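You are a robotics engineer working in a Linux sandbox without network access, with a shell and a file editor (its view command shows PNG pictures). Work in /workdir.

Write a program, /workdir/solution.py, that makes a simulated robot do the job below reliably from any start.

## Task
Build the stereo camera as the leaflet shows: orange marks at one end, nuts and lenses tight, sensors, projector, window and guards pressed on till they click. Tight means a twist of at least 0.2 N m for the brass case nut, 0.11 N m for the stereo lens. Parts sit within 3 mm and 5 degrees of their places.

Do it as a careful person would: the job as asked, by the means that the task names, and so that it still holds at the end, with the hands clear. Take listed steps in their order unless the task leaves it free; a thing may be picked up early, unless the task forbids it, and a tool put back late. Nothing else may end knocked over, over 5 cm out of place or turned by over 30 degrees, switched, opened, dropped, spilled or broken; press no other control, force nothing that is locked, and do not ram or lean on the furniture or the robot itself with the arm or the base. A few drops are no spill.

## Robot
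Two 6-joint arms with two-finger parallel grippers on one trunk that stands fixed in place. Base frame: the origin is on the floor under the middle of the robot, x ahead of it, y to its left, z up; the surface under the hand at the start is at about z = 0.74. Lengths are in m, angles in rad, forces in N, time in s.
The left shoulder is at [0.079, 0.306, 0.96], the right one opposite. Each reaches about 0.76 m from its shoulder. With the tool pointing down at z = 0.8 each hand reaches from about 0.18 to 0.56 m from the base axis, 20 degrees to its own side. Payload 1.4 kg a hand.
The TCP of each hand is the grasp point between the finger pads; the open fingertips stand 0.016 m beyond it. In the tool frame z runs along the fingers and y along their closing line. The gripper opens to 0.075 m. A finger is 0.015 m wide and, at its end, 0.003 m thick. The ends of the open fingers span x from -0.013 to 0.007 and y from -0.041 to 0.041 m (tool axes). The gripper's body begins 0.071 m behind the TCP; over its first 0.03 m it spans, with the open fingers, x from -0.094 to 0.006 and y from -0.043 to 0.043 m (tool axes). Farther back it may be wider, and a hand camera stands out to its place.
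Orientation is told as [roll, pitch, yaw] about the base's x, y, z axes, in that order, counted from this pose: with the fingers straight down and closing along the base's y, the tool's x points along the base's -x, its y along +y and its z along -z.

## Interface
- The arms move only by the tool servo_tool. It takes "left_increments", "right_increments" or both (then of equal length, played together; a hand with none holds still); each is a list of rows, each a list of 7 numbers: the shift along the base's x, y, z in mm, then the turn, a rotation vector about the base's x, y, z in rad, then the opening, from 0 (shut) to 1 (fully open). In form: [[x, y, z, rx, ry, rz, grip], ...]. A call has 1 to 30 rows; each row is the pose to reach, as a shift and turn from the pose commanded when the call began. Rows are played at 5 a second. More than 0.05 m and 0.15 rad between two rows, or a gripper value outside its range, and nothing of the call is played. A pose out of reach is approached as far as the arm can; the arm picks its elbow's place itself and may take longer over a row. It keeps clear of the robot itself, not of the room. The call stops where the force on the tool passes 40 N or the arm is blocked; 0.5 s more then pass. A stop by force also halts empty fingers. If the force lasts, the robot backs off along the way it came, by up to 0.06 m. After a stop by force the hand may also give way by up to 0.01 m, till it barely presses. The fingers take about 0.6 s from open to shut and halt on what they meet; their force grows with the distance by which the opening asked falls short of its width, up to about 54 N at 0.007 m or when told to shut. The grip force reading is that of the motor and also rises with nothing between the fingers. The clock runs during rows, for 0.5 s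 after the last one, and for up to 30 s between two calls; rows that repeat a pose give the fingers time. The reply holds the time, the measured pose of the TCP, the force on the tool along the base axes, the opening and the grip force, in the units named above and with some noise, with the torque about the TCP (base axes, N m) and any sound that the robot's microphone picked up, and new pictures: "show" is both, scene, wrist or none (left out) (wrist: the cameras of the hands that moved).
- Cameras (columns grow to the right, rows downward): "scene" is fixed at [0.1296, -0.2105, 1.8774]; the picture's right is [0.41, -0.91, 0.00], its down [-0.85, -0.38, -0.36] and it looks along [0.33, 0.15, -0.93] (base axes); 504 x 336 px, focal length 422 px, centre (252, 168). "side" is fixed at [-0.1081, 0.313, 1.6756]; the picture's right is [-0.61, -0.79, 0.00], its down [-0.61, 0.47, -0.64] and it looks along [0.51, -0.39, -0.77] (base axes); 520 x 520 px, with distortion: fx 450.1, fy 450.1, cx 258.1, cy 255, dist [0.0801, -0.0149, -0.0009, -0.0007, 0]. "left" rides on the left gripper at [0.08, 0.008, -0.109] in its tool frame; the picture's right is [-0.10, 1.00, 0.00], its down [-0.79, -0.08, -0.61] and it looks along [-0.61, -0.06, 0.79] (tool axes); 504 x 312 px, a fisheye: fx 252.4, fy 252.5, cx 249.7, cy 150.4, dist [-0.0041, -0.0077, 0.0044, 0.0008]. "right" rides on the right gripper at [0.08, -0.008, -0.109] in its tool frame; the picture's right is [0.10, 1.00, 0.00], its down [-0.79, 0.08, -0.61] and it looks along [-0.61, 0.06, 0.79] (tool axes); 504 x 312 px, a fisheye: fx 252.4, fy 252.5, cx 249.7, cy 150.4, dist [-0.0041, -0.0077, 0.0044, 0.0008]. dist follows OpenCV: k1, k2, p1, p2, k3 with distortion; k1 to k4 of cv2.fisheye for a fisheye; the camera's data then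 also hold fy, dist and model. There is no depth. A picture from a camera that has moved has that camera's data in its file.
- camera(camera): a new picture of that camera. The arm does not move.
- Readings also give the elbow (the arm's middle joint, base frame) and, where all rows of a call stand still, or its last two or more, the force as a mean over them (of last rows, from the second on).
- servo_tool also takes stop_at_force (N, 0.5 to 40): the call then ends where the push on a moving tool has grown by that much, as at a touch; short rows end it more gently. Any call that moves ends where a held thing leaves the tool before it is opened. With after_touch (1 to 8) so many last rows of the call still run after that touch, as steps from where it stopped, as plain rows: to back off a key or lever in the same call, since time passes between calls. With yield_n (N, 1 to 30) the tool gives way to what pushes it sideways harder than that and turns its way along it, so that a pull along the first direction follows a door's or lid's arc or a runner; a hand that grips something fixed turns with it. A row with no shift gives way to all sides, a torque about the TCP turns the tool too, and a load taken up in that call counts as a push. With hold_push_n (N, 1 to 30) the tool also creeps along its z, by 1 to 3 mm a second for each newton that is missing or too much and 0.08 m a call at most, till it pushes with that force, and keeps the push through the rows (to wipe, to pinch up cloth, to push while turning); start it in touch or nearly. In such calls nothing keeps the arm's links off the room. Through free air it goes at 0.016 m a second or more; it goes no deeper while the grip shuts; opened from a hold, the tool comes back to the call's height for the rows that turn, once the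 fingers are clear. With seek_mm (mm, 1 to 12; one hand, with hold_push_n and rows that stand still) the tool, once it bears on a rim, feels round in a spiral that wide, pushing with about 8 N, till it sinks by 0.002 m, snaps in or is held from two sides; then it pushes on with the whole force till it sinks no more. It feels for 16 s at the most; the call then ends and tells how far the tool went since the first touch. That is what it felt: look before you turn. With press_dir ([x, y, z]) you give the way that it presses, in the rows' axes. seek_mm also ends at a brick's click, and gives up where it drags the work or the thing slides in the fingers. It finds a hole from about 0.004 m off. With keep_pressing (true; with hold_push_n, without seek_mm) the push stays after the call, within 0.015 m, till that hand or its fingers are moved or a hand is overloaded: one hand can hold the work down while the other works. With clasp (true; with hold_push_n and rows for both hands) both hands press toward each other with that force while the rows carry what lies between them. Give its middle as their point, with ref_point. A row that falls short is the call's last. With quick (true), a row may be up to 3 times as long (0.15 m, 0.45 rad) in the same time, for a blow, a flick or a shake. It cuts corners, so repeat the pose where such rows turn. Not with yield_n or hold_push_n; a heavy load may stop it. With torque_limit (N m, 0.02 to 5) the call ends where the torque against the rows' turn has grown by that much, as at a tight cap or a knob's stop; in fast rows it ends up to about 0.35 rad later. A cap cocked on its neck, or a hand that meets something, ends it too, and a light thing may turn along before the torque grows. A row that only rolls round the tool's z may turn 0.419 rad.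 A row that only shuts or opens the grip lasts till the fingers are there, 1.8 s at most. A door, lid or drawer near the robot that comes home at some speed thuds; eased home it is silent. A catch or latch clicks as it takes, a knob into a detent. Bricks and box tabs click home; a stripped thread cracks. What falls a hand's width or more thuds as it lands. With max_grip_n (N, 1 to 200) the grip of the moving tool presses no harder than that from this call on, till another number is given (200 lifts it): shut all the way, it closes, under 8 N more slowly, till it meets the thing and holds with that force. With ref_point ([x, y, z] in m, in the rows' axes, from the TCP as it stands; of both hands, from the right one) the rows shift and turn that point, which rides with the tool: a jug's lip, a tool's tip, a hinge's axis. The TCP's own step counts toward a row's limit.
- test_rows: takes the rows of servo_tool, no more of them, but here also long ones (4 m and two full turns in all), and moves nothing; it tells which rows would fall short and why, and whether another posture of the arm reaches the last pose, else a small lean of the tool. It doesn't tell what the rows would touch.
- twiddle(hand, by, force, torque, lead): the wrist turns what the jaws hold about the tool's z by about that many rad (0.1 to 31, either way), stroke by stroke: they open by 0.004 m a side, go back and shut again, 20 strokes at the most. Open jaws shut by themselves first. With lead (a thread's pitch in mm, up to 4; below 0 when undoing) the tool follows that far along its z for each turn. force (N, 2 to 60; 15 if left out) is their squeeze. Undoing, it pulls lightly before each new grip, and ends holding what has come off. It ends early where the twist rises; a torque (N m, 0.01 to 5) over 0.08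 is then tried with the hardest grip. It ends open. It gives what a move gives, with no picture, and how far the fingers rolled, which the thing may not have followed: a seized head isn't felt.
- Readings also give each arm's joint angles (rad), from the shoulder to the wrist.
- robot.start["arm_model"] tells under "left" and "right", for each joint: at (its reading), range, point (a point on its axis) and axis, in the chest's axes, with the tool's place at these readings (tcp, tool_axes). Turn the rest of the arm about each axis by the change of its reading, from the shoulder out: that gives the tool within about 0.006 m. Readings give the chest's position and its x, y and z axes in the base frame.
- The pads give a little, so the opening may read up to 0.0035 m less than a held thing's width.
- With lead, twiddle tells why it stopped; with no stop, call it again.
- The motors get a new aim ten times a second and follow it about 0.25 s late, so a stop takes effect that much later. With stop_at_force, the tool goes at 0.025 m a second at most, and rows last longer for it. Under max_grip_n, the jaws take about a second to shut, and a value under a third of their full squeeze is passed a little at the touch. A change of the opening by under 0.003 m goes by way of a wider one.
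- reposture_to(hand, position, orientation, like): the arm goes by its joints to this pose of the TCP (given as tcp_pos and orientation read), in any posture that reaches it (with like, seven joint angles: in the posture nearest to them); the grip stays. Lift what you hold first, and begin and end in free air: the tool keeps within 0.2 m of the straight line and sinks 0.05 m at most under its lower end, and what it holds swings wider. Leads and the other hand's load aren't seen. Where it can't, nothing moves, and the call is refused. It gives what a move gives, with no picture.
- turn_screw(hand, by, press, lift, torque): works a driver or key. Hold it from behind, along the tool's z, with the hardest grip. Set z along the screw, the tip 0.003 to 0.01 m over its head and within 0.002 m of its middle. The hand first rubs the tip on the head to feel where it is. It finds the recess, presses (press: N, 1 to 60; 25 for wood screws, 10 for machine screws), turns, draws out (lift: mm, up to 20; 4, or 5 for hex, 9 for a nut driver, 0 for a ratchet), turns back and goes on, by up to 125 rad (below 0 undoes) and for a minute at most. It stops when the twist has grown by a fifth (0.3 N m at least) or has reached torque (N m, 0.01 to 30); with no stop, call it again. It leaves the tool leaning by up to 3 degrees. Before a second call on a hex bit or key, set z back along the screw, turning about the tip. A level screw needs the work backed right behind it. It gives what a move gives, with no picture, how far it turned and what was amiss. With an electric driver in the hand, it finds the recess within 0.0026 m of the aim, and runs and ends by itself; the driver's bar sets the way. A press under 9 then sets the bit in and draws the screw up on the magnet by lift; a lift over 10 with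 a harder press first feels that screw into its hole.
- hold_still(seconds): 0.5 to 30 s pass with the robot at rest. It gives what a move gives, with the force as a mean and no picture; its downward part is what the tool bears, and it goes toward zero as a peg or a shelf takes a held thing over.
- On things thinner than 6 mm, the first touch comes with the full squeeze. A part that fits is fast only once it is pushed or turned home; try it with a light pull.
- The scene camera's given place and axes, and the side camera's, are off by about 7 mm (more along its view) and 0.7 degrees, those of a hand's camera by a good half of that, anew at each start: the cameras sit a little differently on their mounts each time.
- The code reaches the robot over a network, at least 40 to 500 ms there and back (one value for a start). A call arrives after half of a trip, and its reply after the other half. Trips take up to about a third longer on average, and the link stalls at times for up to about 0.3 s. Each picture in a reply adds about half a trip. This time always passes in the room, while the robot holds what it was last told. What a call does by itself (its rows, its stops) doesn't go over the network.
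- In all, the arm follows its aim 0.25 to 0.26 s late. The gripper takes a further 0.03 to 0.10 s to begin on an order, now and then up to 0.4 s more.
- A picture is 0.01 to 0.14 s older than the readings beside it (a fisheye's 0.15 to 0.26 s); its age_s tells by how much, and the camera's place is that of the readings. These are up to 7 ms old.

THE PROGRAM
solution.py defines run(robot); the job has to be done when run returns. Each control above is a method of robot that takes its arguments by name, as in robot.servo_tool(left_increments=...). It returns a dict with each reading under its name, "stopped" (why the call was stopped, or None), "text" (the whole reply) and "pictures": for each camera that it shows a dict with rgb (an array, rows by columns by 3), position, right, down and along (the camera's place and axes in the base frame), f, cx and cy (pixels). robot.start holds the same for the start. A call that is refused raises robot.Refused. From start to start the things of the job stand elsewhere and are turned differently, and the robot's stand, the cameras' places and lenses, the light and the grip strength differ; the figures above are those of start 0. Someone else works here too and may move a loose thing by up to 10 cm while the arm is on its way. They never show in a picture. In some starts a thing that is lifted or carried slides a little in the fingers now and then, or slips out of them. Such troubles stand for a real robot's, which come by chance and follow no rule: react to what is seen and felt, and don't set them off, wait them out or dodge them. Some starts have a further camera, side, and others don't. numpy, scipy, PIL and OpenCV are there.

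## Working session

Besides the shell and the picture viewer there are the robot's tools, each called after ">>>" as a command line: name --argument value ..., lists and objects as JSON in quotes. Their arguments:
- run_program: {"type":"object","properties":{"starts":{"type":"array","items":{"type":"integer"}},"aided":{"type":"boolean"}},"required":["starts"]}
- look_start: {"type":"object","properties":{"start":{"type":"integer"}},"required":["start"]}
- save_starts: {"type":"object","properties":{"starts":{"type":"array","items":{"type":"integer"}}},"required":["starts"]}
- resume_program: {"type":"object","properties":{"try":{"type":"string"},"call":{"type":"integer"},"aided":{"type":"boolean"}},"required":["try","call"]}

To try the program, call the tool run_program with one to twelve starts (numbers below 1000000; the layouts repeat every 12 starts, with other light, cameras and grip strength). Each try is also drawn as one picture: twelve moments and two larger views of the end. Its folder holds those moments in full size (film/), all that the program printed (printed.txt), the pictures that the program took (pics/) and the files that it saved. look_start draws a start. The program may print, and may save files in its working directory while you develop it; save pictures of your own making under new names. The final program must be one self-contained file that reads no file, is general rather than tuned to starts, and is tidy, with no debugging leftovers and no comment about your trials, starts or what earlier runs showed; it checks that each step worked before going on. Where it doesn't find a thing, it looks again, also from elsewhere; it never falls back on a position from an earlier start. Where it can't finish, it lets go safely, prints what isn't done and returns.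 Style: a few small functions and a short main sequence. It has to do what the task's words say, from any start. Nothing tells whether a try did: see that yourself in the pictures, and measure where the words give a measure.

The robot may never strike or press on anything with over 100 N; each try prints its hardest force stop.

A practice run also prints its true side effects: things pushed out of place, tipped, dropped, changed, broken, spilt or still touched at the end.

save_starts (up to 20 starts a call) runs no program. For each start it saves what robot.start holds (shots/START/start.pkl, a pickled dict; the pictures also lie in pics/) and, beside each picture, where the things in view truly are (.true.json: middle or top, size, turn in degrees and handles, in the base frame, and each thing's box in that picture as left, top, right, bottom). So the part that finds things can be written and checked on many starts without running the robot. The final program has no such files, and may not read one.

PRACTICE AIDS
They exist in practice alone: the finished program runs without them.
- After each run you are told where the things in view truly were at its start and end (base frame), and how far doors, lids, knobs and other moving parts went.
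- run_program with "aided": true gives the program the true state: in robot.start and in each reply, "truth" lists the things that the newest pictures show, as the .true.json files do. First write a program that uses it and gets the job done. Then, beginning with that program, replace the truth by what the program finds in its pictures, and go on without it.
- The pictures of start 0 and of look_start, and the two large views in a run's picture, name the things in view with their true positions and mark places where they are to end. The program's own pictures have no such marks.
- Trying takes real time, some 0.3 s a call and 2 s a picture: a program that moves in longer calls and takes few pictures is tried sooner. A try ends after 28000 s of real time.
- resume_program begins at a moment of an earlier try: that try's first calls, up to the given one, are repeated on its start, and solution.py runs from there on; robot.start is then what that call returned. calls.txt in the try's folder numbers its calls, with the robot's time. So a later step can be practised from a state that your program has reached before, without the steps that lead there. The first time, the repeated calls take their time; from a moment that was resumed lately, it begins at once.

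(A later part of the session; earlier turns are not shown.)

```bash
cd /workdir; cat dev/src/e_arm.py dev/src/e_find.py dev/src/f_plan.py
```

```text
# ---------------------------------------------------------------- moving an arm

STIFFNESS = np.array([80, 80, 80, 10, 10, 10])  # of the joints, N m per rad
FRICTION = np.array([3, 8, 8, 8, 5, 5]) * MM  # how far each joint may rest off its command, rad
WEIGHTS = {"shell": 3.0, "board": 0.5}


def read_pose(reply, hand):
    R = Rotation.from_euler("xyz", reply[hand + "_orientation"]).as_matrix()
    return pose(R @ TOOL_DOWN, reply[hand + "_tcp_pos"])


def read_joints(reply, hand):
    fine = backward(hand, read_pose(reply, hand))
    coarse = np.delete(reply[hand + "_joint angles"], 2)
    return fine if np.abs(fine - coarse).max() < 0.01 else coarse


def camera_pose(data):
    U, _, V = np.linalg.svd(np.array([data["right"], data["down"], data["along"]], float).T)
    return pose(U @ V, data["position"])


def difference(A, B):
    """The shift and turn, in the base's axes, that lead from pose A to pose B."""
    return np.r_[B[:3, 3] - A[:3, 3], rotation_vector(B[:3, :3] @ A[:3, :3].T)]


def stepped(T, step):
    return pose(rotation(step[3:]) @ T[:3, :3], T[:3, 3] + step[:3])


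def straight(A, B, shift=0.03, turn=0.12):
    """Poses from just after A to B, no farther apart than the given shift and turn."""
    step = difference(A, B)
    count = math.ceil(max(np.linalg.norm(step[:3]) / shift, np.linalg.norm(step[3:]) / turn, 1))
    return [stepped(A, step * k / count) for k in range(1, count + 1)]


def downward(point, force):
    """A downward force at a point, as force and moment about the base's origin."""
    return np.r_[-force * UP, np.cross(point, -force * UP)]


def stance_of(hand, T):
    """A tool pose as x, y, z, yaw and tilt."""
    reach = bearing(hand, T[:3, 3])
    yaw = reach + wrapped(math.atan2(-T[0, 1], T[1, 1]) - reach)
    return np.r_[T[:3, 3], yaw, math.atan2(T[0, 2] * math.cos(yaw) + T[1, 2] * math.sin(yaw), -T[2, 2])]


def pose_of(stance):
    return tool_pose(stance[..., :3], stance[..., 3], stance[..., 4])


class Arm(Linkage):
    """An arm with its hand camera. Poses are true ones unless they are called commands."""

    def __init__(self, robot, belief, hand):
        super().__init__(belief, hand, read_joints(robot.start, hand))
        self.robot, self.opening, self.held, self.held_width = robot, FULL_OPENING, None, 0.0
        self.adrift = self.calibrated = self.clicked = False
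        self.command = read_pose(robot.start, hand)
        self.take(robot.start)
        mount = inverse(self.reading) @ camera_pose(robot.start["pictures"][hand])
        self.camera = Thing(belief, "camera", self, mount, spread([2.5, 2.5, 5], 5))
        self.fingers = Thing(belief, "fingers", self, np.eye(4), spread(0, 0))

    def take(self, reply):
        hand, self.reply = self.hand, reply
        self.reading, self.width = read_pose(reply, hand), reply[hand + "_gripper_width"]
        joints = read_joints(reply, hand)
        self.lag = backward(hand, self.command) - joints
        self.read(joints, self.lag - np.clip(self.lag, -FRICTION, FRICTION))

    def command_for(self, T, push=0.0, torque=0.0):
        """The command that holds the tool and its load at T, pushing down and twisting about the vertical."""
        joints, load = self.joints_for(T), downward(apply(T, PAD), push) + np.r_[0, 0, 0, torque * UP]
        if self.held:
            load -= downward((T @ self.held.local)[:3, 3], WEIGHTS.get(self.held.kind, 0.25))
        return forward(self.hand, joints + load @ forward(self.hand, joints)[1] / STIFFNESS)[0]

    def play(self, commands, look=False, **options):
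        """Plays commands, kept within the joints' ranges, and goes no further after a stop."""
        rows = [self.command]
        for command in commands:
            command = forward(self.hand, np.clip(backward(self.hand, command), JOINT_LOW, JOINT_HIGH))[0]
            rows += straight(rows[-1], command, 0.045, 0.42 if options.get("quick") else 0.14)
        for first in range(1, len(rows), 30):
            steps = [difference(self.command, row) * [1000, 1000, 1000, 1, 1, 1] for row in rows[first:first + 30]]
            reply = self.robot.servo_tool(
                **{self.hand + "_increments": [[*step.tolist(), self.opening / FULL_OPENING] for step in steps]},
                show="wrist" if look and first + 30 >= len(rows) else "none", **options)
            cut_short = bool(reply["stopped"]) or "out of reach" in reply["text"]
            self.command = read_pose(reply, self.hand) if cut_short else rows[first:first + 30][-1]
            self.take(reply)
            self.adrift |= cut_short
            self.clicked |= "snap" in (reply.get("heard") or "")
            if self.held and self.width < self.held_width - 5 * MM:
                kind, self.held = self.held.kind, None
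                raise Slipped(f"the {kind} slipped out of the fingers")
            if cut_short:
                break

    def find_command(self):
        """After a stop the command is known only roughly. Shaken free of friction, the arm shows where it is."""
        joints = backward(self.hand, self.command)
        self.play([forward(self.hand, joints + size * FRICTION)[0] for size in np.repeat([2, -1.5, 1, -0.5, 0], 2)])
        self.command, self.adrift = self.command_for(self.pose), False

    def follow(self, poses, rest=0, push=0.0, **options):
        commands = [self.command_for(T, push) for T in poses]
        self.play(commands + commands[-1:] * rest, **options)

    def glide(self, T, speed=0.1, rest=0, push=0.0, **options):
        goal = self.command_for(T, push)
        self.play(straight(self.command, goal, speed / 5) + [goal] * rest, **options)

    def nudge(self, step, speed=0.05, rest=1, **options):
        """Changes the command by a step, so that how far the soft joints lag behind it doesn't matter."""
        goal = stepped(self.command, step)
        self.play(straight(self.command, goal, speed / 5) + [goal] * rest, **options)

    def settle(self, goal, tolerance, tries=4, points=PAD[None]):
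        """Edges up to a pose until these points of the tool are, sideways, within the tolerance of their places."""
        for _ in range(tries):
            misses = apply(goal(), points) - apply(self.pose, points)
            if np.abs(misses * [1, 1, 0.3]).max() < tolerance:
                break
            self.nudge(np.r_[misses.mean(0) * [0.7, 0.7, 0.3], difference(self.pose, goal())[3:] * [0.3, 0.3, 0.6]])

    def hold(self, thing, taking, leaving):
        """The jaws have closed on a thing and squared it up. By its symmetry, it counts as held in the leaving way."""
        pad = upright(PAD)
        slide = untwist(inverse(self.pose @ pad) @ thing.pose @ taking @ pad) * [1, 0, 1, 0, 1, 0]
        local = pad @ twist(slide) @ inverse(leaving @ pad)
        thing.put(self, local, spread([1, 0.2, 1], [8, 25, 8], inverse(local) @ pad))
        self.held, self.held_width = thing, self.width

    def set_opening(self, opening, rest=1, **options):
        self.opening = float(np.clip(opening, 0, FULL_OPENING))
        self.play([self.command] * rest, **options)

    def picture(self):
        shots = self.reply.get("pictures") or {}
        data = shots[self.hand] if self.hand in shots else self.robot.camera(camera=self.hand)["pictures"][self.hand]
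        return Picture(data, self.camera)

    def calibrate_camera(self):
        """Finds how the camera sits on its mount from where the open fingers show."""
        picture, rows = self.picture(), self.belief.relative_rows(self.fingers, self.camera)
        match = Match(picture, lambda T: finger_edges(picture, self.width, T), inverse(self.camera.local),
                      2 * rows @ self.belief.covariance @ rows.T)
        self.calibrated = match.score > 0.7
        if self.calibrated:
            believe(match, self.fingers, spread(0.1, 1))


# ---------------------------------------------------------------- finding things anew

WORK_AREA = np.array([[0.16, -0.66], [0.82, 0.66]])
RESTINGS = [(kind, upright([0, 0, 0], yaw)) for kind in MODELS if kind not in LONG_KINDS
            for yaw in np.radians([0, 22, 45, 67] if kind == "sensor" else [0])]
LEAST_QUALITY = {"plate": 0.4, "shell": 0.5, "board": 0.5, "sensor": 0.75, "projector": 0.65, "spacer": 0.42, "nut": 0.5,
                 "window": 0.75, "lens": 0.78, "guard": 0.55}
Sighting = collections.namedtuple("Sighting", "quality kind pose")


def correlate(image, template):
    return cv2.matchTemplate(image.astype(np.float32), template.astype(np.float32), cv2.TM_CCORR)


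def explained(seen, valid, drawn, least_shown):
    """For each place of a drawing on an image, which share of the image's difference from the table it explains."""
    weight = (drawn ** 2).sum(-1)
    around = cv2.dilate((weight > 0).astype(np.uint8), np.ones((9, 9)))
    drawn = cv2.GaussianBlur(drawn, (0, 0), 0.8)
    shown = correlate(valid, (drawn ** 2).sum(-1))
    agreement = np.maximum(correlate(seen, drawn), 0)
    gain = np.clip(agreement / (np.abs(shown) + 1), 0.8, 1.25)
    share = gain * (2 * agreement - gain * shown) / (correlate((seen ** 2).sum(-1), around) + 0.02 * weight.sum() + 1)
    return np.where(correlate(valid, weight) > least_shown * weight.sum(), share, -1)


class TableView:
    """A picture as its difference from the bare table, with the light evened out."""

    def __init__(self, picture):
        self.picture, self.camera, self.valid = picture, picture.camera.pose, picture.hidden == 0
        rows, columns = picture.hidden.shape
        self.rays = picture.rays(np.stack(np.meshgrid(np.arange(columns), np.arange(rows)), -1)) @ self.camera[:3, :3].T
        spots = self.spots(self.rays, 0)
        self.near = ((spots > WORK_AREA[0]) & (spots < WORK_AREA[1])).all(-1) & (self.rays[..., 2] < -0.55) & self.valid
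        rgb = cv2.GaussianBlur(picture.rgb.astype(np.float32), (0, 0), 0.6) + 1
        table = np.median(rgb[self.near], axis=0) if self.near.any() else np.array(TABLE_GREY)
        for tolerance, blur in ((0.3, 30), (0.2, 15), (0.12, 10)):
            alike = (np.abs(rgb / table - 1).max(-1, keepdims=True) < tolerance) * np.ones(3, np.float32)
            table = (cv2.GaussianBlur(rgb * alike, (0, 0), blur) + 0.01 * table) / (cv2.GaussianBlur(alike, (0, 0), blur) + 0.01)
        self.seen = (np.minimum(rgb / table, 1.35) - 1) * TABLE_GREY * self.valid[..., None]

    def spots(self, rays, height):
        """Where rays meet the level plane at this height over the table."""
        return self.camera[:2, 3] + rays[..., :2] * (TABLE_Z + height - self.camera[2, 3]) / np.minimum(rays[..., 2:], -1e-6)

    def pixels(self, T, points):
        return self.picture.project(apply(inverse(self.camera) @ T, points))

    def share_shown(self, model, T):
        pixels = self.pixels(T, model.outline)
        x, y = pixels[self.picture.shows(pixels)].round().astype(int).T
        return (self.near & self.valid)[y, x].sum() / len(pixels)

    def leave_out(self, model, T):
        mask = np.zeros(self.valid.shape, np.uint8)
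        cv2.fillConvexPoly(mask, cv2.convexHull(self.pixels(T, model.outline).round().astype(np.int32)), 1)
        self.valid &= cv2.dilate(mask, np.ones((5, 5))) == 0
        self.seen[~self.valid] = 0

    def fit_small(self, kind, resting, pixel, reach):
        """The best place near a pixel for a small thing, which rests as given over the table's origin."""
        model = MODELS[kind]
        middle = apply(resting, UP * model.height / 2)
        T = shifted(resting, np.r_[self.spots(self.rays[pixel[::-1]], middle[2]) - middle[:2], TABLE_Z])
        outline = self.pixels(T, model.outline)
        (x0, y0), (x1, y1) = (outline.min(0) - 4).astype(int), (outline.max(0) + 6).astype(int)
        rays = self.picture.rays(np.stack(np.meshgrid(np.arange(x0, x1), np.arange(y0, y1)), -1)) @ self.camera[:3, :3].T
        drawn = model.cast(apply(inverse(T), self.camera[:3, 3]), rays.reshape(-1, 3) @ T[:3, :3])[3] - TABLE_GREY
        crop = np.float32([[1, 0, reach - x0], [0, 1, reach - y0]]), (x1 - x0 + 2 * reach, y1 - y0 + 2 * reach)
        seen, valid = (cv2.warpAffine(image.astype(np.float32), *crop) for image in (self.seen, self.valid))
        shares = explained(seen, valid, drawn.reshape(rays.shape), 0.85)
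        y, x = np.array(np.unravel_index(shares.argmax(), shares.shape)) - reach
        moved = self.spots(self.picture.rays([pixel, np.add(pixel, [x, y])]) @ self.camera[:3, :3].T, middle[2])
        return Sighting(shares.max(), kind, shifted(T, np.r_[moved[1] - moved[0], 0]))

    def small_sightings(self):
        """For each spot that stands out from its surroundings, the small thing that fits there best."""
        strength = np.linalg.norm(self.seen, axis=2).astype(np.float32)
        size = 0.01 * self.picture.focal[0] / (self.camera[2, 3] - TABLE_Z)
        spot = cv2.GaussianBlur(strength, (0, 0), 0.6 * size) - cv2.GaussianBlur(strength, (0, 0), 1.8 * size)
        peaks = (spot == cv2.dilate(spot, np.ones((int(2 * size) | 1,) * 2))) & (spot > 5) & self.near & self.valid
        return [max((self.fit_small(*resting, (x, y), int(1.5 * size)) for resting in RESTINGS), key=lambda s: s.quality)
                for y, x in np.argwhere(peaks)]

    def long_sighting(self, kind, step=0.004):
        """The best place and turn for a long thing, sought in the picture as seen from straight above."""
        model, spots = MODELS[kind], self.spots(self.rays[self.near], 0)
        half = int(model.radius / step) + 5
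        grid = np.stack(np.meshgrid(*map(np.arange, spots.min(0) - half * step, spots.max(0) + half * step, [step] * 2), indexing="ij"), -1)
        top = upright(UP * (TABLE_Z + model.heights[model.half[:, 0] > 0.1, 1].max()))
        pixels = self.pixels(top, np.dstack([grid, np.zeros(grid.shape[:2])])).astype(np.float32)
        valid = cv2.remap((self.near & self.valid).astype(np.float32), pixels, None, cv2.INTER_NEAREST)
        seen = cv2.remap(self.seen.astype(np.float32), pixels, None, cv2.INTER_LINEAR) * valid[..., None]
        rays = np.stack(np.meshgrid(*[np.arange(-half, half + 1) * step] * 2, [-5], indexing="ij"), -1).reshape(-1, 3)
        drawn = (model.cast(5 * UP, rays)[3] - TABLE_GREY).reshape(2 * half + 1, -1, 3)
        sightings = []
        for yaw in range(0, 360, 6):
            turned = cv2.warpAffine(drawn, cv2.getRotationMatrix2D((half, half), yaw, 1), drawn.shape[:2])
            shares = explained(seen, valid, turned, 0.75)
            place = grid[half:, half:][np.unravel_index(shares.argmax(), shares.shape)]
            sightings.append(Sighting(shares.max(), kind, upright([*place, TABLE_Z], math.radians(yaw))))
        return max(sightings, key=lambda sighting: sighting.quality)

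    def shows_mark(self, model, T):
        """Whether the orange mark is seen where it should be, which tells the thing's two ends apart."""
        mark = (model.colour == ORANGE).all(1).argmax()
        pixels = self.pixels(T, [[model.middle[mark, 0], y * MM, model.heights[mark, 1]] for y in range(-16, 17, 4)])
        x, y = pixels[self.picture.shows(pixels)].round().astype(int).T
        return (self.seen[y, x, 0] - self.seen[y, x, 2] > 80).sum() > 3

    def confirm(self, sighting):
        """The match of the sighted thing's edges, or None where the picture doesn't bear the sighting out."""
        model, long = MODELS[sighting.kind], sighting.kind in LONG_KINDS
        if sighting.quality < LEAST_QUALITY[sighting.kind]:
            return None
        match = Match(self.picture, lambda at: visible_edges(self.picture, model, at, []), inverse(self.camera) @ sighting.pose,
                      spread([6, 6, 10], 40) if long else spread(2, [30, 30, 100]))
        return match if match.score > 0.72 and (not long or self.shows_mark(model, self.camera @ match.T)) else None


# ---------------------------------------------------------------- choosing grips

TILTS = np.radians([8, 15, 22, 29, 36, 43, 49])
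ANY_WAY = range(0, 360, 10)
HOVER = 0.058  # clears every part that stands on the table, and every seat's studs
Carry = collections.namedtuple("Carry", "merit thing arm grip taking leaving")


class Grip:
    """Where a thing is held: at x along it, by this width, with the fingertips so high over its foot (mm, degrees)."""

    def __init__(self, x, width, tips, yaws, drawback=0.0):
        self.x, self.width, self.tips, self.yaws, self.drawback = x * MM, width * MM, tips * MM, np.radians(yaws), drawback

    def tool(self, yaw, tilt):
        """Tool poses in the thing's frame."""
        T = tool_pose([self.x, 0, self.tips], yaw, tilt)
        rise = (FINGER[4, 0] - PAD[0]) * np.sin(tilt) + (FINGER[4, 2] - PAD[2]) * np.cos(tilt)
        return shifted(T, np.multiply.outer(rise, UP) - T[..., :3, :3] @ PAD)


GRIPS = {
    "board": [Grip(e * SINK_X, 15.6 if yaw % 180 else 28, 5, [yaw]) for e in ENDS for yaw in (0, 90, 180, 270)],
    "shell": [*[Grip(x, 56, 9, [yaw], 0.12 * bool(x)) for x in (-30, 0, 30) for yaw in (0, 180)],
              *[Grip(e * LENS_X, 34.8, 31.5, [yaw], 0.3) for e in ENDS for yaw in (70, 90, 110, 250, 270, 290)]],
    "sensor": [Grip(0, 28, 3.5, [0, 90, 180, 270])],
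    "projector": [Grip(0, 29, 6, ANY_WAY)],
    "spacer": [Grip(0, 14, 6, ANY_WAY)],
    "nut": [Grip(0, 24, 3.5, ANY_WAY)],
    "window": [Grip(0, 28, 7, ANY_WAY)],
    "lens": [Grip(0, 29.6, 15, ANY_WAY)],
    "guard": [Grip(0, 42, 22, ANY_WAY)],
}
TRUNK = Model(box(0, 0, 135, 420, 90, 260, BLACK), box(0, 0, 110, 110, -700, 700, BLACK))
WALL = Model(box(720, 0, 100, 600, -700, 700, WHITE))  # at the bench's right end, in the plate's frame


def hand_points(opening):
    """Points over the surface of the fingers, the gripper's body and the camera, in the tool frame."""
    depths = np.array([16, 10, 4, -4, -14, -28, -45, -60]) * MM
    thickness = np.interp(-depths, np.array([-16, -5.4, 10.7, 32.8, 58]) * MM, np.array([2.6, 4.7, 7.5, 16.5, 29]) * MM)
    finger = [[x, y, z] for z, thick in zip(depths, thickness) for x in np.linspace(z - 20 * MM, 6.7 * MM, 4)
              for y in (0, thick)]
    body = list(itertools.product([-0.094, -0.044, 0.01], [-0.045, 0, 0.045], [-0.071, -0.11, -0.15]))
    camera = [[x, y, z] for x, z in ((0.04, -0.12), (0.068, -0.116), (0.09, -0.099), (0.107, -0.121)) for y in (-0.022, 0, 0.022)]
    return np.vstack([*on_both_fingers(np.array(finger), opening), body, camera])


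def carried(points, T):
    return points @ np.swapaxes(T[..., :3, :3], -1, -2) + T[..., None, :3, 3]


def clearance(points, T, things):
    """For one or many poses, how near the points that ride on them come to the things, the wall and the trunk."""
    world = carried(points, T)
    room = np.full(world.shape[:-1], 0.05)
    fixed = [(TRUNK, upright(UP * TABLE_Z))] + [(WALL, thing.pose) for thing in things if thing.kind == "plate"]
    for model, place in fixed + [(thing.model, thing.pose) for thing in things]:
        local = (world - place[:3, 3]) @ place[:3, :3]
        near = (np.abs(local[..., :2]) < model.extent + 0.02).all(-1) & (local[..., 2] < model.height + 0.02)
        room[near] = np.minimum(room[near], model.distance(local[near]))
    return room.min(-1)


def roomy_opening(T, width, things):
    """An opening with as much play round this width as the neighbours leave room for."""
    openings = width + np.array([16, 13, 10, 7, 4]) * MM
    return next((o for o in openings if clearance(hand_points(o), T, things) > 3 * MM), openings[-1])


def ease(arm, T, bend=0.5):
    """How well the arm reaches poses: 1 or more at ease, below 0 not at all."""
    joints = arm.joints_for(T)
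    spare = (np.minimum(joints - JOINT_LOW, JOINT_HIGH - joints) - JOINT_MARGIN).min(-1)
    return np.minimum(spare / 0.1, (joints[..., 2] - bend) / 0.5)


def merit(arm, T, opening, things):
    """How good poses are to pick or place at, and to come down to from above."""
    value = np.minimum(np.minimum(ease(arm, T), 2 * ease(arm, shifted(T, UP * HOVER), 0.4)), 1)
    good = value > 0
    if good.any():
        room = clearance(hand_points(opening), T[good], things)
        value[good] = np.minimum(value[good], np.minimum(room / (3 * MM), 0.8 + room / 0.075))
    joints = arm.joints_for(T)
    return value - 0.1 * (joints[..., 4] - math.pi / 2) ** 2 - 0.03 * joints[..., 5] ** 2


class Holds:
    """All the ways to hold a thing: by either arm, with each grip, at each tilt."""

    def __init__(self, arms, thing, obstacles):
        self.thing, self.obstacles = thing, obstacles
        self.ways = list(itertools.product(arms, GRIPS[thing.kind], TILTS))
        self.first, self.taking = self.rate(thing.pose[None], 10 * MM, obstacles)

    def rate(self, places, play, obstacles, swing=0.0):
        """For each way and each place of the thing, the best merit and the tool's pose on the thing that has it."""
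        values, tools = [], []
        for arm, grip, tilt in self.ways:
            turned = grip.tool(grip.yaws, tilt)
            value = merit(arm, places[:, None] @ turned, grip.width + play, obstacles)
            for turn in swing * np.array([-1, -0.5, 0.5, 1]) if swing else ():
                there = merit(arm, places[:, None] @ grip.tool(grip.yaws + turn, tilt), grip.width, obstacles)
                value = np.minimum(value, np.maximum(there + 0.3, np.minimum(value / 3, 0.3) if abs(turn) > 0.5 else -9))
            values.append(value.max(1) - 0.3 * (tilt - 0.35) ** 2 - grip.drawback)
            tools.append(turned[value.argmax(1)])
        return np.array(values), np.array(tools)

    def carry_to(self, target, swing=0.0):
        """The best way to take the thing to the target and turn it there by the swing either way."""
        last, leaving = self.rate(target[None], 3 * MM, self.obstacles, swing)
        value = np.minimum(self.first, last)[:, 0]
        best = np.argmax(value + 0.2 * np.maximum(self.first, last)[:, 0])
        return Carry(value[best], self.thing, *self.ways[best][:2], self.taking[best, 0], leaving[best, 0])

    def stopover(self, places, target, swing):
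        """Of the places, the best one to set the thing down and take it anew, with the merit of that."""
        last = self.rate(target[None], 3 * MM, self.obstacles, swing)[0]
        for obstacles in ([], self.obstacles):
            between = self.rate(places, 12 * MM, obstacles)[0]
            there, onward = np.minimum(self.first, between).max(0), np.minimum(between, last).max(0)
            value = np.minimum(there, onward)
            order = np.argsort(-value - 0.2 * np.maximum(there, onward) - 0.1 * between.max(0))[:60]
            places = places[order]
        return value[order[0]], places[0]


def widest_stroke(arms, thing, obstacles):
    """The arm, tilt and range of yaws that turn a round thing farthest in one stroke."""
    grip, strokes = GRIPS[thing.kind][0], []
    for arm, tilt in itertools.product(arms, TILTS):
        yaws = bearing(arm.hand, thing.position) + np.radians(np.arange(-110, 111, 5))
        tools = shifted(grip.tool(yaws, tilt), thing.position)
        good = (ease(arm, tools) > 0.4) & (clearance(hand_points(grip.width + 9 * MM), tools, obstacles) > 2.5 * MM)
        runs = [yaws[list(run)] for usable, run in itertools.groupby(range(len(yaws)), good.__getitem__) if usable]
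        runs = [run[max(0, len(run) - 34) // 2:][:34] for run in runs if len(run) > 4]
        strokes += [(np.ptp(run) - 0.6 * abs(tilt - 0.3), arm, tilt, run[-1], run[0]) for run in runs]
    if not strokes:
        raise Trouble(f"there is no room to turn the {thing.kind}")
    return max(strokes, key=lambda stroke: stroke[0])[1:]
```

```bash
cd /workdir; cat dev/src/g_cell.py; cat dev/dbg.py
```

```text
# ---------------------------------------------------------------- the two arms at the table

COUNTS = {"plate": 1, "board": 1, "sensor": 2, "projector": 1, "spacer": 2, "shell": 1, "nut": 2, "lens": 2, "window": 1, "guard": 2}
# Stances of the left hand from which its camera sees its half of the table; the right hand's are mirrored.
VIEWS = np.array([
    [0.50, 0.20, 0.95, -0.4, 0.2], [0.45, 0.14, 0.92, 1.2, -0.15], [0.40, 0.30, 0.95, 0.0, 0.0], [0.40, 0.40, 0.95, -1.2, -0.15],
    [0.25, 0.30, 0.95, 0.0, -0.15], [0.40, 0.30, 0.95, 0.8, 0.0], [0.50, 0.30, 0.95, 0.8, 0.2], [0.50, 0.40, 0.98, 0.8, 0.3],
    [0.45, 0.07, 0.92, 1.2, -0.3], [0.50, 0.14, 0.95, -1.2, 0.3], [0.50, 0.30, 0.95, -0.8, 0.2], [0.45, 0.40, 0.92, -1.2, -0.15]])
PLATE_VIEWS = np.array([[-0.06, 0.06, 0.19, -0.2, 0.1], [-0.12, 0.1, 0.15, -0.6, 0.3], [-0.03, 0.03, 0.12, -0.2, 0.4]])  # from the plate
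PARKED = np.array([0.26, 0.42, 0.92, 0.5, 0.1])
LEAFLET_GAP, LEAFLET_LEAN = 0.115, 0.4  # the leaflet leans back from at least this far behind the plate
BENCH = np.array([[-0.225, -0.48], [LEAFLET_GAP, 0.52]])  # the room for parts, from the plate


def mirrored(arm, stance):
    return pose_of(stance * np.array([1, SIDE[arm.hand], 1, SIDE[arm.hand], 1]))


def paced(stances, speed):
    """Tool poses along a line of stances, a row apart, gently started and stopped."""
    stances = np.array(stances)
    steps = np.diff(stances, axis=0)
    rows = np.maximum(np.linalg.norm(steps[:, :3], axis=1) * 5 / speed, np.linalg.norm(steps[:, 3:], axis=1) * 1.8 / speed)
    marks = np.r_[0, np.cumsum(rows + 1e-6)]
    count = np.arange(1, math.ceil(marks[-1]) + 3)
    pace = np.minimum(1, 0.35 * np.minimum(count, count[::-1]))
    times = np.cumsum(pace) / pace.sum() * marks[-1]
    return pose_of(np.stack([np.interp(times, marks, column) for column in stances.T], -1))


def raised(arm, stance, level):
    """The stance at this height or its own, tilted or drawn in toward the shoulder as far as that takes."""
    stance = np.r_[stance[:2], max(stance[2], level), stance[3:]]
    inward = np.r_[shoulder(arm.hand)[:2] - stance[:2], 0, 0, 0]
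    tries = stance + np.vstack([np.outer(np.arange(0, 0.5, 0.05), np.eye(5)[4]), np.outer(np.arange(0, 0.3, 0.01), inward)])
    return tries[np.argmax(ease(arm, pose_of(tries), 0.42) > 0)]


class Cell:
    """The arms, the things on the table and what is believed about them."""

    def __init__(self, robot):
        self.belief, self.things, self.picture = Belief(), [], None
        self.arms = [Arm(robot, self.belief, hand) for hand in SIDE]

    def the(self, kind):
        return next((thing for thing in self.things if thing.kind == kind), None)

    def loose(self, kind):
        return [thing for thing in self.things if thing.kind == kind and thing.parent is None]

    def others(self, *left_out):
        return [thing for thing in self.things if thing not in left_out]

    def forget(self, thing):
        if thing in self.things:
            self.things.remove(thing)
            self.belief.remove(thing)

    def admit(self, kind, match):
        seen = match.picture.camera.pose @ match.T
        place = upright([*seen[:2, 3], TABLE_Z], yaw_of(seen))
        thing = Thing(self.belief, kind, None, place, on_table(50, 300, place))
        self.things = sorted(self.things + [thing], key=lambda t: -t.model.radius)
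        believe(match, thing)
        return thing

    def look(self, arm, reach=0.25):
        """Updates the belief from the hand camera. Returns for each thing in view whether it was found."""
        self.picture, found = arm.picture(), {}
        self.picture.hide_fingers(arm.width)
        near = [thing for thing in self.things if np.linalg.norm(thing.position - arm.camera.position) < reach + thing.model.radius]
        for _ in range(2):
            for thing in near:
                if not found.get(thing):
                    found[thing] = recognise(self.picture, thing, self.things)
            standing = [found[thing] for thing in near if thing is not arm.held and found[thing] is not None]
            if any(standing) or not standing:
                break
            arm.doubt()
        return found

    def scan_long(self, arm):
        """Looks, and also takes in long things that lie in new places."""
        found = self.look(arm, 0.56)
        for kind in LONG_KINDS:
            known = self.the(kind)
            if known is None or known.parent is None and found.get(known) is False:
                view = TableView(self.picture)
                match = view.confirm(view.long_sighting(kind))
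                if match and known and kind == "plate":
                    believe(match, known)
                    found = self.look(arm, 0.56)
                elif match:
                    self.forget(known)
                    found[self.admit(kind, match)] = True
        return found

    def scan(self, arm):
        """The same for all things; small ones that have gone are forgotten."""
        found, view, taken = self.scan_long(arm), TableView(self.picture), []
        loose = [thing for thing in self.things if thing.parent is None and thing.kind not in LONG_KINDS]
        for thing in self.others(*loose):
            if thing.parent is not None or thing.kind == "plate" or found.get(thing):
                view.leave_out(thing.model, thing.pose)
        gone = {thing for thing in loose if found.get(thing) is False and view.share_shown(thing.model, thing.pose) == 1}
        for sighting in sorted(view.small_sightings(), key=lambda s: -s.quality):
            place = sighting.pose[:3, 3]
            match = all(np.linalg.norm(place - other) > 0.022 for other in taken) and view.confirm(sighting)
            if match:
                taken.append(place)
                there = {thing for thing in loose if np.linalg.norm(thing.position - place) < 0.022}
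                same = {thing for thing in there if thing.kind == sighting.kind and found.get(thing) is not False}
                gone |= there - same
                if not same:
                    found[self.admit(sighting.kind, match)] = True
        for thing in gone:
            self.forget(thing)
        return found

    def survey(self, enough, scan):
        """Goes over the table with both hand cameras, a few views at a time, until enough is found."""
        for first, arm in itertools.product(range(0, len(VIEWS), 4), self.arms):
            for view in VIEWS[first:first + 4]:
                if enough():
                    return
                self.view_from(arm, mirrored(arm, view), scan)

    def view_from(self, arm, goal, scan):
        arm.opening = FULL_OPENING
        self.visit(arm, pose_of(raised(arm, stance_of(arm.hand, goal), 0)))
        if not arm.calibrated:
            arm.calibrate_camera()
        scan(arm)

    def get_bearings(self):
        """Finds the plate, learns on it where the two hands truly are, and then finds the parts."""
        for arm in sorted(self.arms, key=lambda arm: -SIDE[arm.hand] * arm.pose[1, 3]):
            arm.calibrate_camera()
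            self.park(arm)
        self.survey(lambda: self.the("plate"), self.scan_long)
        if not self.the("plate"):
            raise Trouble("the base plate isn't to be seen")
        for arm, view in itertools.product(self.arms, PLATE_VIEWS):
            self.view_from(arm, shifted(mirrored(arm, view), self.the("plate").position), self.scan_long)
        self.survey(lambda: all(len(self.loose(kind)) >= count for kind, count in COUNTS.items()), self.scan)

    def far_limit(self, heights):
        """How far ahead of the robot something may be at these heights without nearing the leaflet."""
        plate = self.the("plate")
        return (plate.position[0] if plate else 1) + LEAFLET_GAP + LEAFLET_LEAN * (heights - TABLE_Z)

    def free_places(self, thing, yaws):
        """Poses to set a thing down in, on the bench round the plate and clear of the other things."""
        low, high = self.the("plate").position[:2] + BENCH
        places = np.array([upright([x, y, TABLE_Z], yaw) for x, y, yaw in itertools.product(
            *map(np.arange, low, high, [0.02] * 2), np.radians(yaws))])
        corners = carried(np.c_[CORNERS * thing.model.extent, np.zeros(4)], places)[..., :2]
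        places = places[((corners > low) & (corners < high)).all((1, 2))]
        return places[clearance(thing.model.footprint, places, self.others(thing)) > 0.015]

    def route(self, arm, goal):
        """Stances that lead to a pose by the lowest way that is clear, going across only in front of the leaflet."""
        start, end = stance_of(arm.hand, arm.pose), stance_of(arm.hand, goal)
        load = apply(arm.held.local, arm.held.model.outline) if arm.held else FINGER[4:5]
        points, obstacles, routes = np.vstack([hand_points(arm.opening), load]), self.others(arm.held), []
        both = pose_of(np.array([start, end]))
        hanging = carried(load, both) - both[:, None, :3, 3]
        drop, sweep = -hanging[..., 2].min(), np.linalg.norm(hanging[..., :2], axis=2).max()
        needed = min(0.015, 0.8 * clearance(points, both, obstacles).min())
        for level in np.arange(TABLE_Z + HOVER + drop, 1.0, 0.015):
            over = [raised(arm, stance, level) for stance in (start, end)]
            front = [np.r_[min(stance[0], self.far_limit(stance[2] - drop) - sweep), stance[1:]] for stance in over]
            stances = [start, over[0], *front, over[1], end]
            poses = paced(stances, 0.04)
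            routes.append((min(clearance(points, poses, obstacles).min() - needed, (ease(arm, poses, 0.5).min() + 0.3) / 20, 0), stances))
            if routes[-1][0] == 0:
                break
        return max(routes, key=lambda route: route[0])[1]

    def travel(self, arm, goal, **options):
        for _ in range(3):
            if arm.adrift:
                arm.nudge(np.r_[UP * 0.04, 0, 0, 0], speed=0.1)
                arm.find_command()
            arm.follow([*paced(self.route(arm, goal), 0.12 if arm.held else 0.18)[:-1], goal], **options)
            if not arm.adrift and np.linalg.norm(arm.pose[:3, 3] - goal[:3, 3]) < 0.03:
                return
            arm.adrift = True
        raise Trouble(f"the {arm.hand} arm doesn't get where it should")

    def park(self, arm):
        if np.linalg.norm(arm.pose[:3, 3] - mirrored(arm, PARKED)[:3, 3]) > 0.04:
            self.travel(arm, mirrored(arm, PARKED), rest=1)

    def visit(self, arm, goal):
        """Brings the hand to rest at a pose for a picture, with the other arm out of its way."""
        for other in self.arms:
            if other is not arm:
                self.park(other)
        self.travel(arm, goal, rest=3, look=True)


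# ======== development only
import pickle, time, sys, traceback
np.set_printoptions(precision=1, suppress=True, linewidth=200)
LOG = open('log.txt', 'w', buffering=1)
def say(*a): print(f"#{len(REC.log) - 1} {REC.clock:.0f}s", *a, file=LOG)
def tell(*a, **k): say(*a); BRIEF.append(' '.join(map(str, a)))
BRIEF = []
class Rec:
    def __init__(s, robot):
        s.r = robot; s.log = [('start', {}, {**robot.start, 'pictures': {c: {a: b for a, b in p.items() if a != 'rgb'} for c, p in (robot.start.get('pictures') or {}).items()}}, {})]
        s.start = robot.start; s.Refused = robot.Refused; s.cell = None; s.truth = robot.start.get('truth'); s.clock = 0; s.truth_at = 0; s.plate_true = None
    def __getattr__(s, n):
        f = getattr(s.r, n)
        def g(**k):
            t0 = time.time(); o = f(**k); s.log.append((n, k, {**o, 'pictures': {c: {a: b for a, b in p.items() if a != 'rgb'} for c, p in (o.get('pictures') or {}).items()}}, dict(wall=(t0, time.time()), cpu=time.process_time())))
            s.clock = o.get('clock', s.clock)
            if o.get('pictures') and 'truth' in o:
                s.truth = o['truth']; s.truth_at = len(s.log) - 1
                for t in s.truth:
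                    if t['name'].endswith('plate'): s.plate_true = truthT(t); s.plate_true[2, 3] = TABLE_Z
            keys = ('clock', 'left', 'right', 'chest', 'stops so far')
            extra = [l for l in o.get('text', '').split('\n') if l.strip() and (not l.startswith(keys) or 'reach' in l)]
            if o.get('stopped') or extra: say('   !!', o.get('stopped'), ' | '.join(extra)[:300])
            if o.get('stopped') and not ('torque_limit' in k and 'torque' in o['stopped']) or o.get('heard') and 'snap' not in o['heard']: BRIEF.append(f"#{len(s.log)-1}!{str(o.get('stopped'))[:30]}/{o.get('heard')}")
            return o
        return g
    def note(s, **k): s.log[-1][3].update(k)
    def save(s): pickle.dump(s.log, open('log.pkl', 'wb'))
def truthT(t): return upright([*t['centre'][:2], t['foot_top_z'][0]], math.radians(t['yaw']))
def truth_of(thing):
    c = [t for t in REC.truth or [] if t['name'].split()[-1] == thing.kind]
    if not c: return None
    t = min(c, key=lambda t: np.linalg.norm(np.array(t['centre']) - thing.position))
    return t if np.linalg.norm(np.array(t['centre']) - thing.position) < .08 else None
def tr(thing):
    t = truth_of(thing); p = REC.plate_true
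    if t is None or p is None: return 'T?' if REC.truth else ''
    l = apply(inverse(p), np.array([*t['centre'][:2], t['foot_top_z'][0]])) * 1000
    return f"T[{l[0]:.0f} {l[1]:.0f} {l[2]:.0f} y{math.degrees(wrapped(math.radians(t['yaw']) - yaw_of(p))):.0f} t{t['tilt']}]"
def bel(thing):
    p = REC.cell.the('plate'); l = inverse(p.pose) @ thing.pose if p else thing.pose
    return f"{thing.kind} B[{l[0,3]*1000:.1f} {l[1,3]*1000:.1f} {l[2,3]*1000:.1f} y{math.degrees(yaw_of(l)):.1f} t{math.degrees(lean_of(l)):.1f}]{tr(thing)}"
def state(arm):
    o = arm.reply; h = arm.hand; d = difference(arm.reading, arm.command)[:3] * 1000; s = stance_of(h, arm.pose)
    return f"{h[0]}({s[0]:.3f} {s[1]:.3f} {s[2]:.3f} y{math.degrees(s[3]):.0f} t{math.degrees(s[4]):.0f}) lag{d.round(1)} F{np.array(o[h+'_wrist_force'])} Mz{o[h+'_wrist_torque'][2]:.2f} w{o[h+'_gripper_width']*1000:.1f}"
def wrap(owner, name):
    def deco(f):
        old = owner[name] if isinstance(owner, dict) else getattr(owner, name)
        def g(*a, **k): return f(old, *a, **k)
        owner.__setitem__(name, g) if isinstance(owner, dict) else setattr(owner, name, g)
    return deco
G = globals(); MATCHES = []
@wrap(Match, '__init__')
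def _(old, m, *a): old(m, *a); MATCHES[:] = [m]
@wrap(G, 'recognise')
def _(old, picture, thing, things):
    r = old(picture, thing, things); m = MATCHES[0]
    if r is not None:
        REC.log[-1][3].setdefault('matches', []).append(dict(kind=thing.kind, hand=picture.camera.parent.hand, T=m.T, expected=m.expected, score=m.score, count=m.count, ok=r, pixels=getattr(m, 'pixels', np.zeros((0, 2))).astype(np.float32), agrees=getattr(m, 'agrees', np.zeros(0, bool)), held=thing.parent is picture.camera.parent, mount=picture.camera.local))
    return r
@wrap(Cell, '__init__')
def _(old, cell, robot): REC.cell = cell; old(cell, robot)
@wrap(Cell, 'look')
def _(old, cell, arm, *a):
    found = old(cell, arm, *a); ms = REC.log[-1][3].get('matches', [])
    REC.note(hand=arm.hand, pose=arm.pose.copy(), camera=arm.camera.pose.copy(), things=[(t.kind, t.pose.copy(), getattr(t.parent, 'kind', getattr(t.parent, 'hand', None))) for t in cell.things], where=sys._getframe(2).f_code.co_name)
    say('  look', sys._getframe(2).f_code.co_name, state(arm), bel(arm.held or FOCUS[0]) if arm.held or FOCUS[0] in cell.things else '', ' '.join(f"{m['kind'][:3]}{'*' * m['held']}{'' if m['ok'] else '!'}{m['score']*100:.0f}/{m['count']}" for m in ms))
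    return found
FOCUS = [None]
@wrap(Cell, 'admit')
def _(old, cell, kind, match): t = old(cell, kind, match); say('admit', bel(t), t.position[:2].round(3).tolist()); return t
@wrap(Cell, 'forget')
def _(old, cell, thing):
    if thing in cell.things: say('forget', bel(thing), sys._getframe(2).f_code.co_name)
    old(cell, thing)
@wrap(Cell, 'get_bearings')
def _(old, cell):
    old(cell); n = collections.Counter(t.kind for t in cell.things)
    tell(f'found@{REC.clock:.0f}s', {k: n[k] for k in COUNTS if n[k] != COUNTS[k]} or 'all')
@wrap(Arm, 'calibrate_camera')
def _(old, arm): old(arm); say('calibrate', arm.hand, arm.calibrated, round(MATCHES[0].score, 2))
@wrap(G, 'pick_up')
def _(old, cell, c):
    FOCUS[0] = c.thing; say('PICK', bel(c.thing), c.arm.hand, f'merit {c.merit:.2f} grip x{c.grip.x*1000:.0f}'); old(cell, c); say('picked', state(c.arm), bel(c.thing)); BRIEF.append(c.thing.kind[:3] + ':' + c.arm.hand[0])
@wrap(G, 'set_down')
def _(old, cell, arm, place): say('SET DOWN', place[:2, 3].round(3).tolist(), round(math.degrees(yaw_of(place)))); BRIEF.append('>'); old(cell, arm, place)
@wrap(G, 'try_entry')
def _(old, cell, arm, seat, *a): r = old(cell, arm, seat, *a); say('entry', r, a[-1] * 1000); BRIEF[-1] += '+' if r else '-'; return r
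@wrap(G, 'push_home')
def _(old, cell, arm, seat): r = old(cell, arm, seat); say('home', r, 'click' * arm.clicked); BRIEF[-1] += 'c' if arm.clicked else 'h' if r else 'x'; return r
@wrap(G, 'is_seated')
def _(old, cell, arm, thing, *a): r = old(cell, arm, thing, *a); say('SEATED', r, bel(thing)); BRIEF[-1] += '' if r else '?'; return r
@wrap(G, 'screw_down')
def _(old, cell, thing, torque): r = old(cell, thing, torque); say('SCREWED', round(r, 2), bel(thing)); BRIEF[-1] += f' T{r:.1f}'; return r
@wrap(Trouble, '__init__')
def _(old, e, *a): old(e, *a); tell(f'<#{len(REC.log)-1} {a[0]}>')
@wrap(G, 'run')
def _(old, robot):
    global REC
    REC = Rec(robot); t0 = time.time()
    try: old(REC)
    except BaseException: traceback.print_exc(file=LOG); raise
    finally: REC.save(); print(' '.join(BRIEF)[:1500], f'| {REC.clock:.0f}s, wall {time.time()-t0:.0f}, cpu {time.process_time():.0f}')
```

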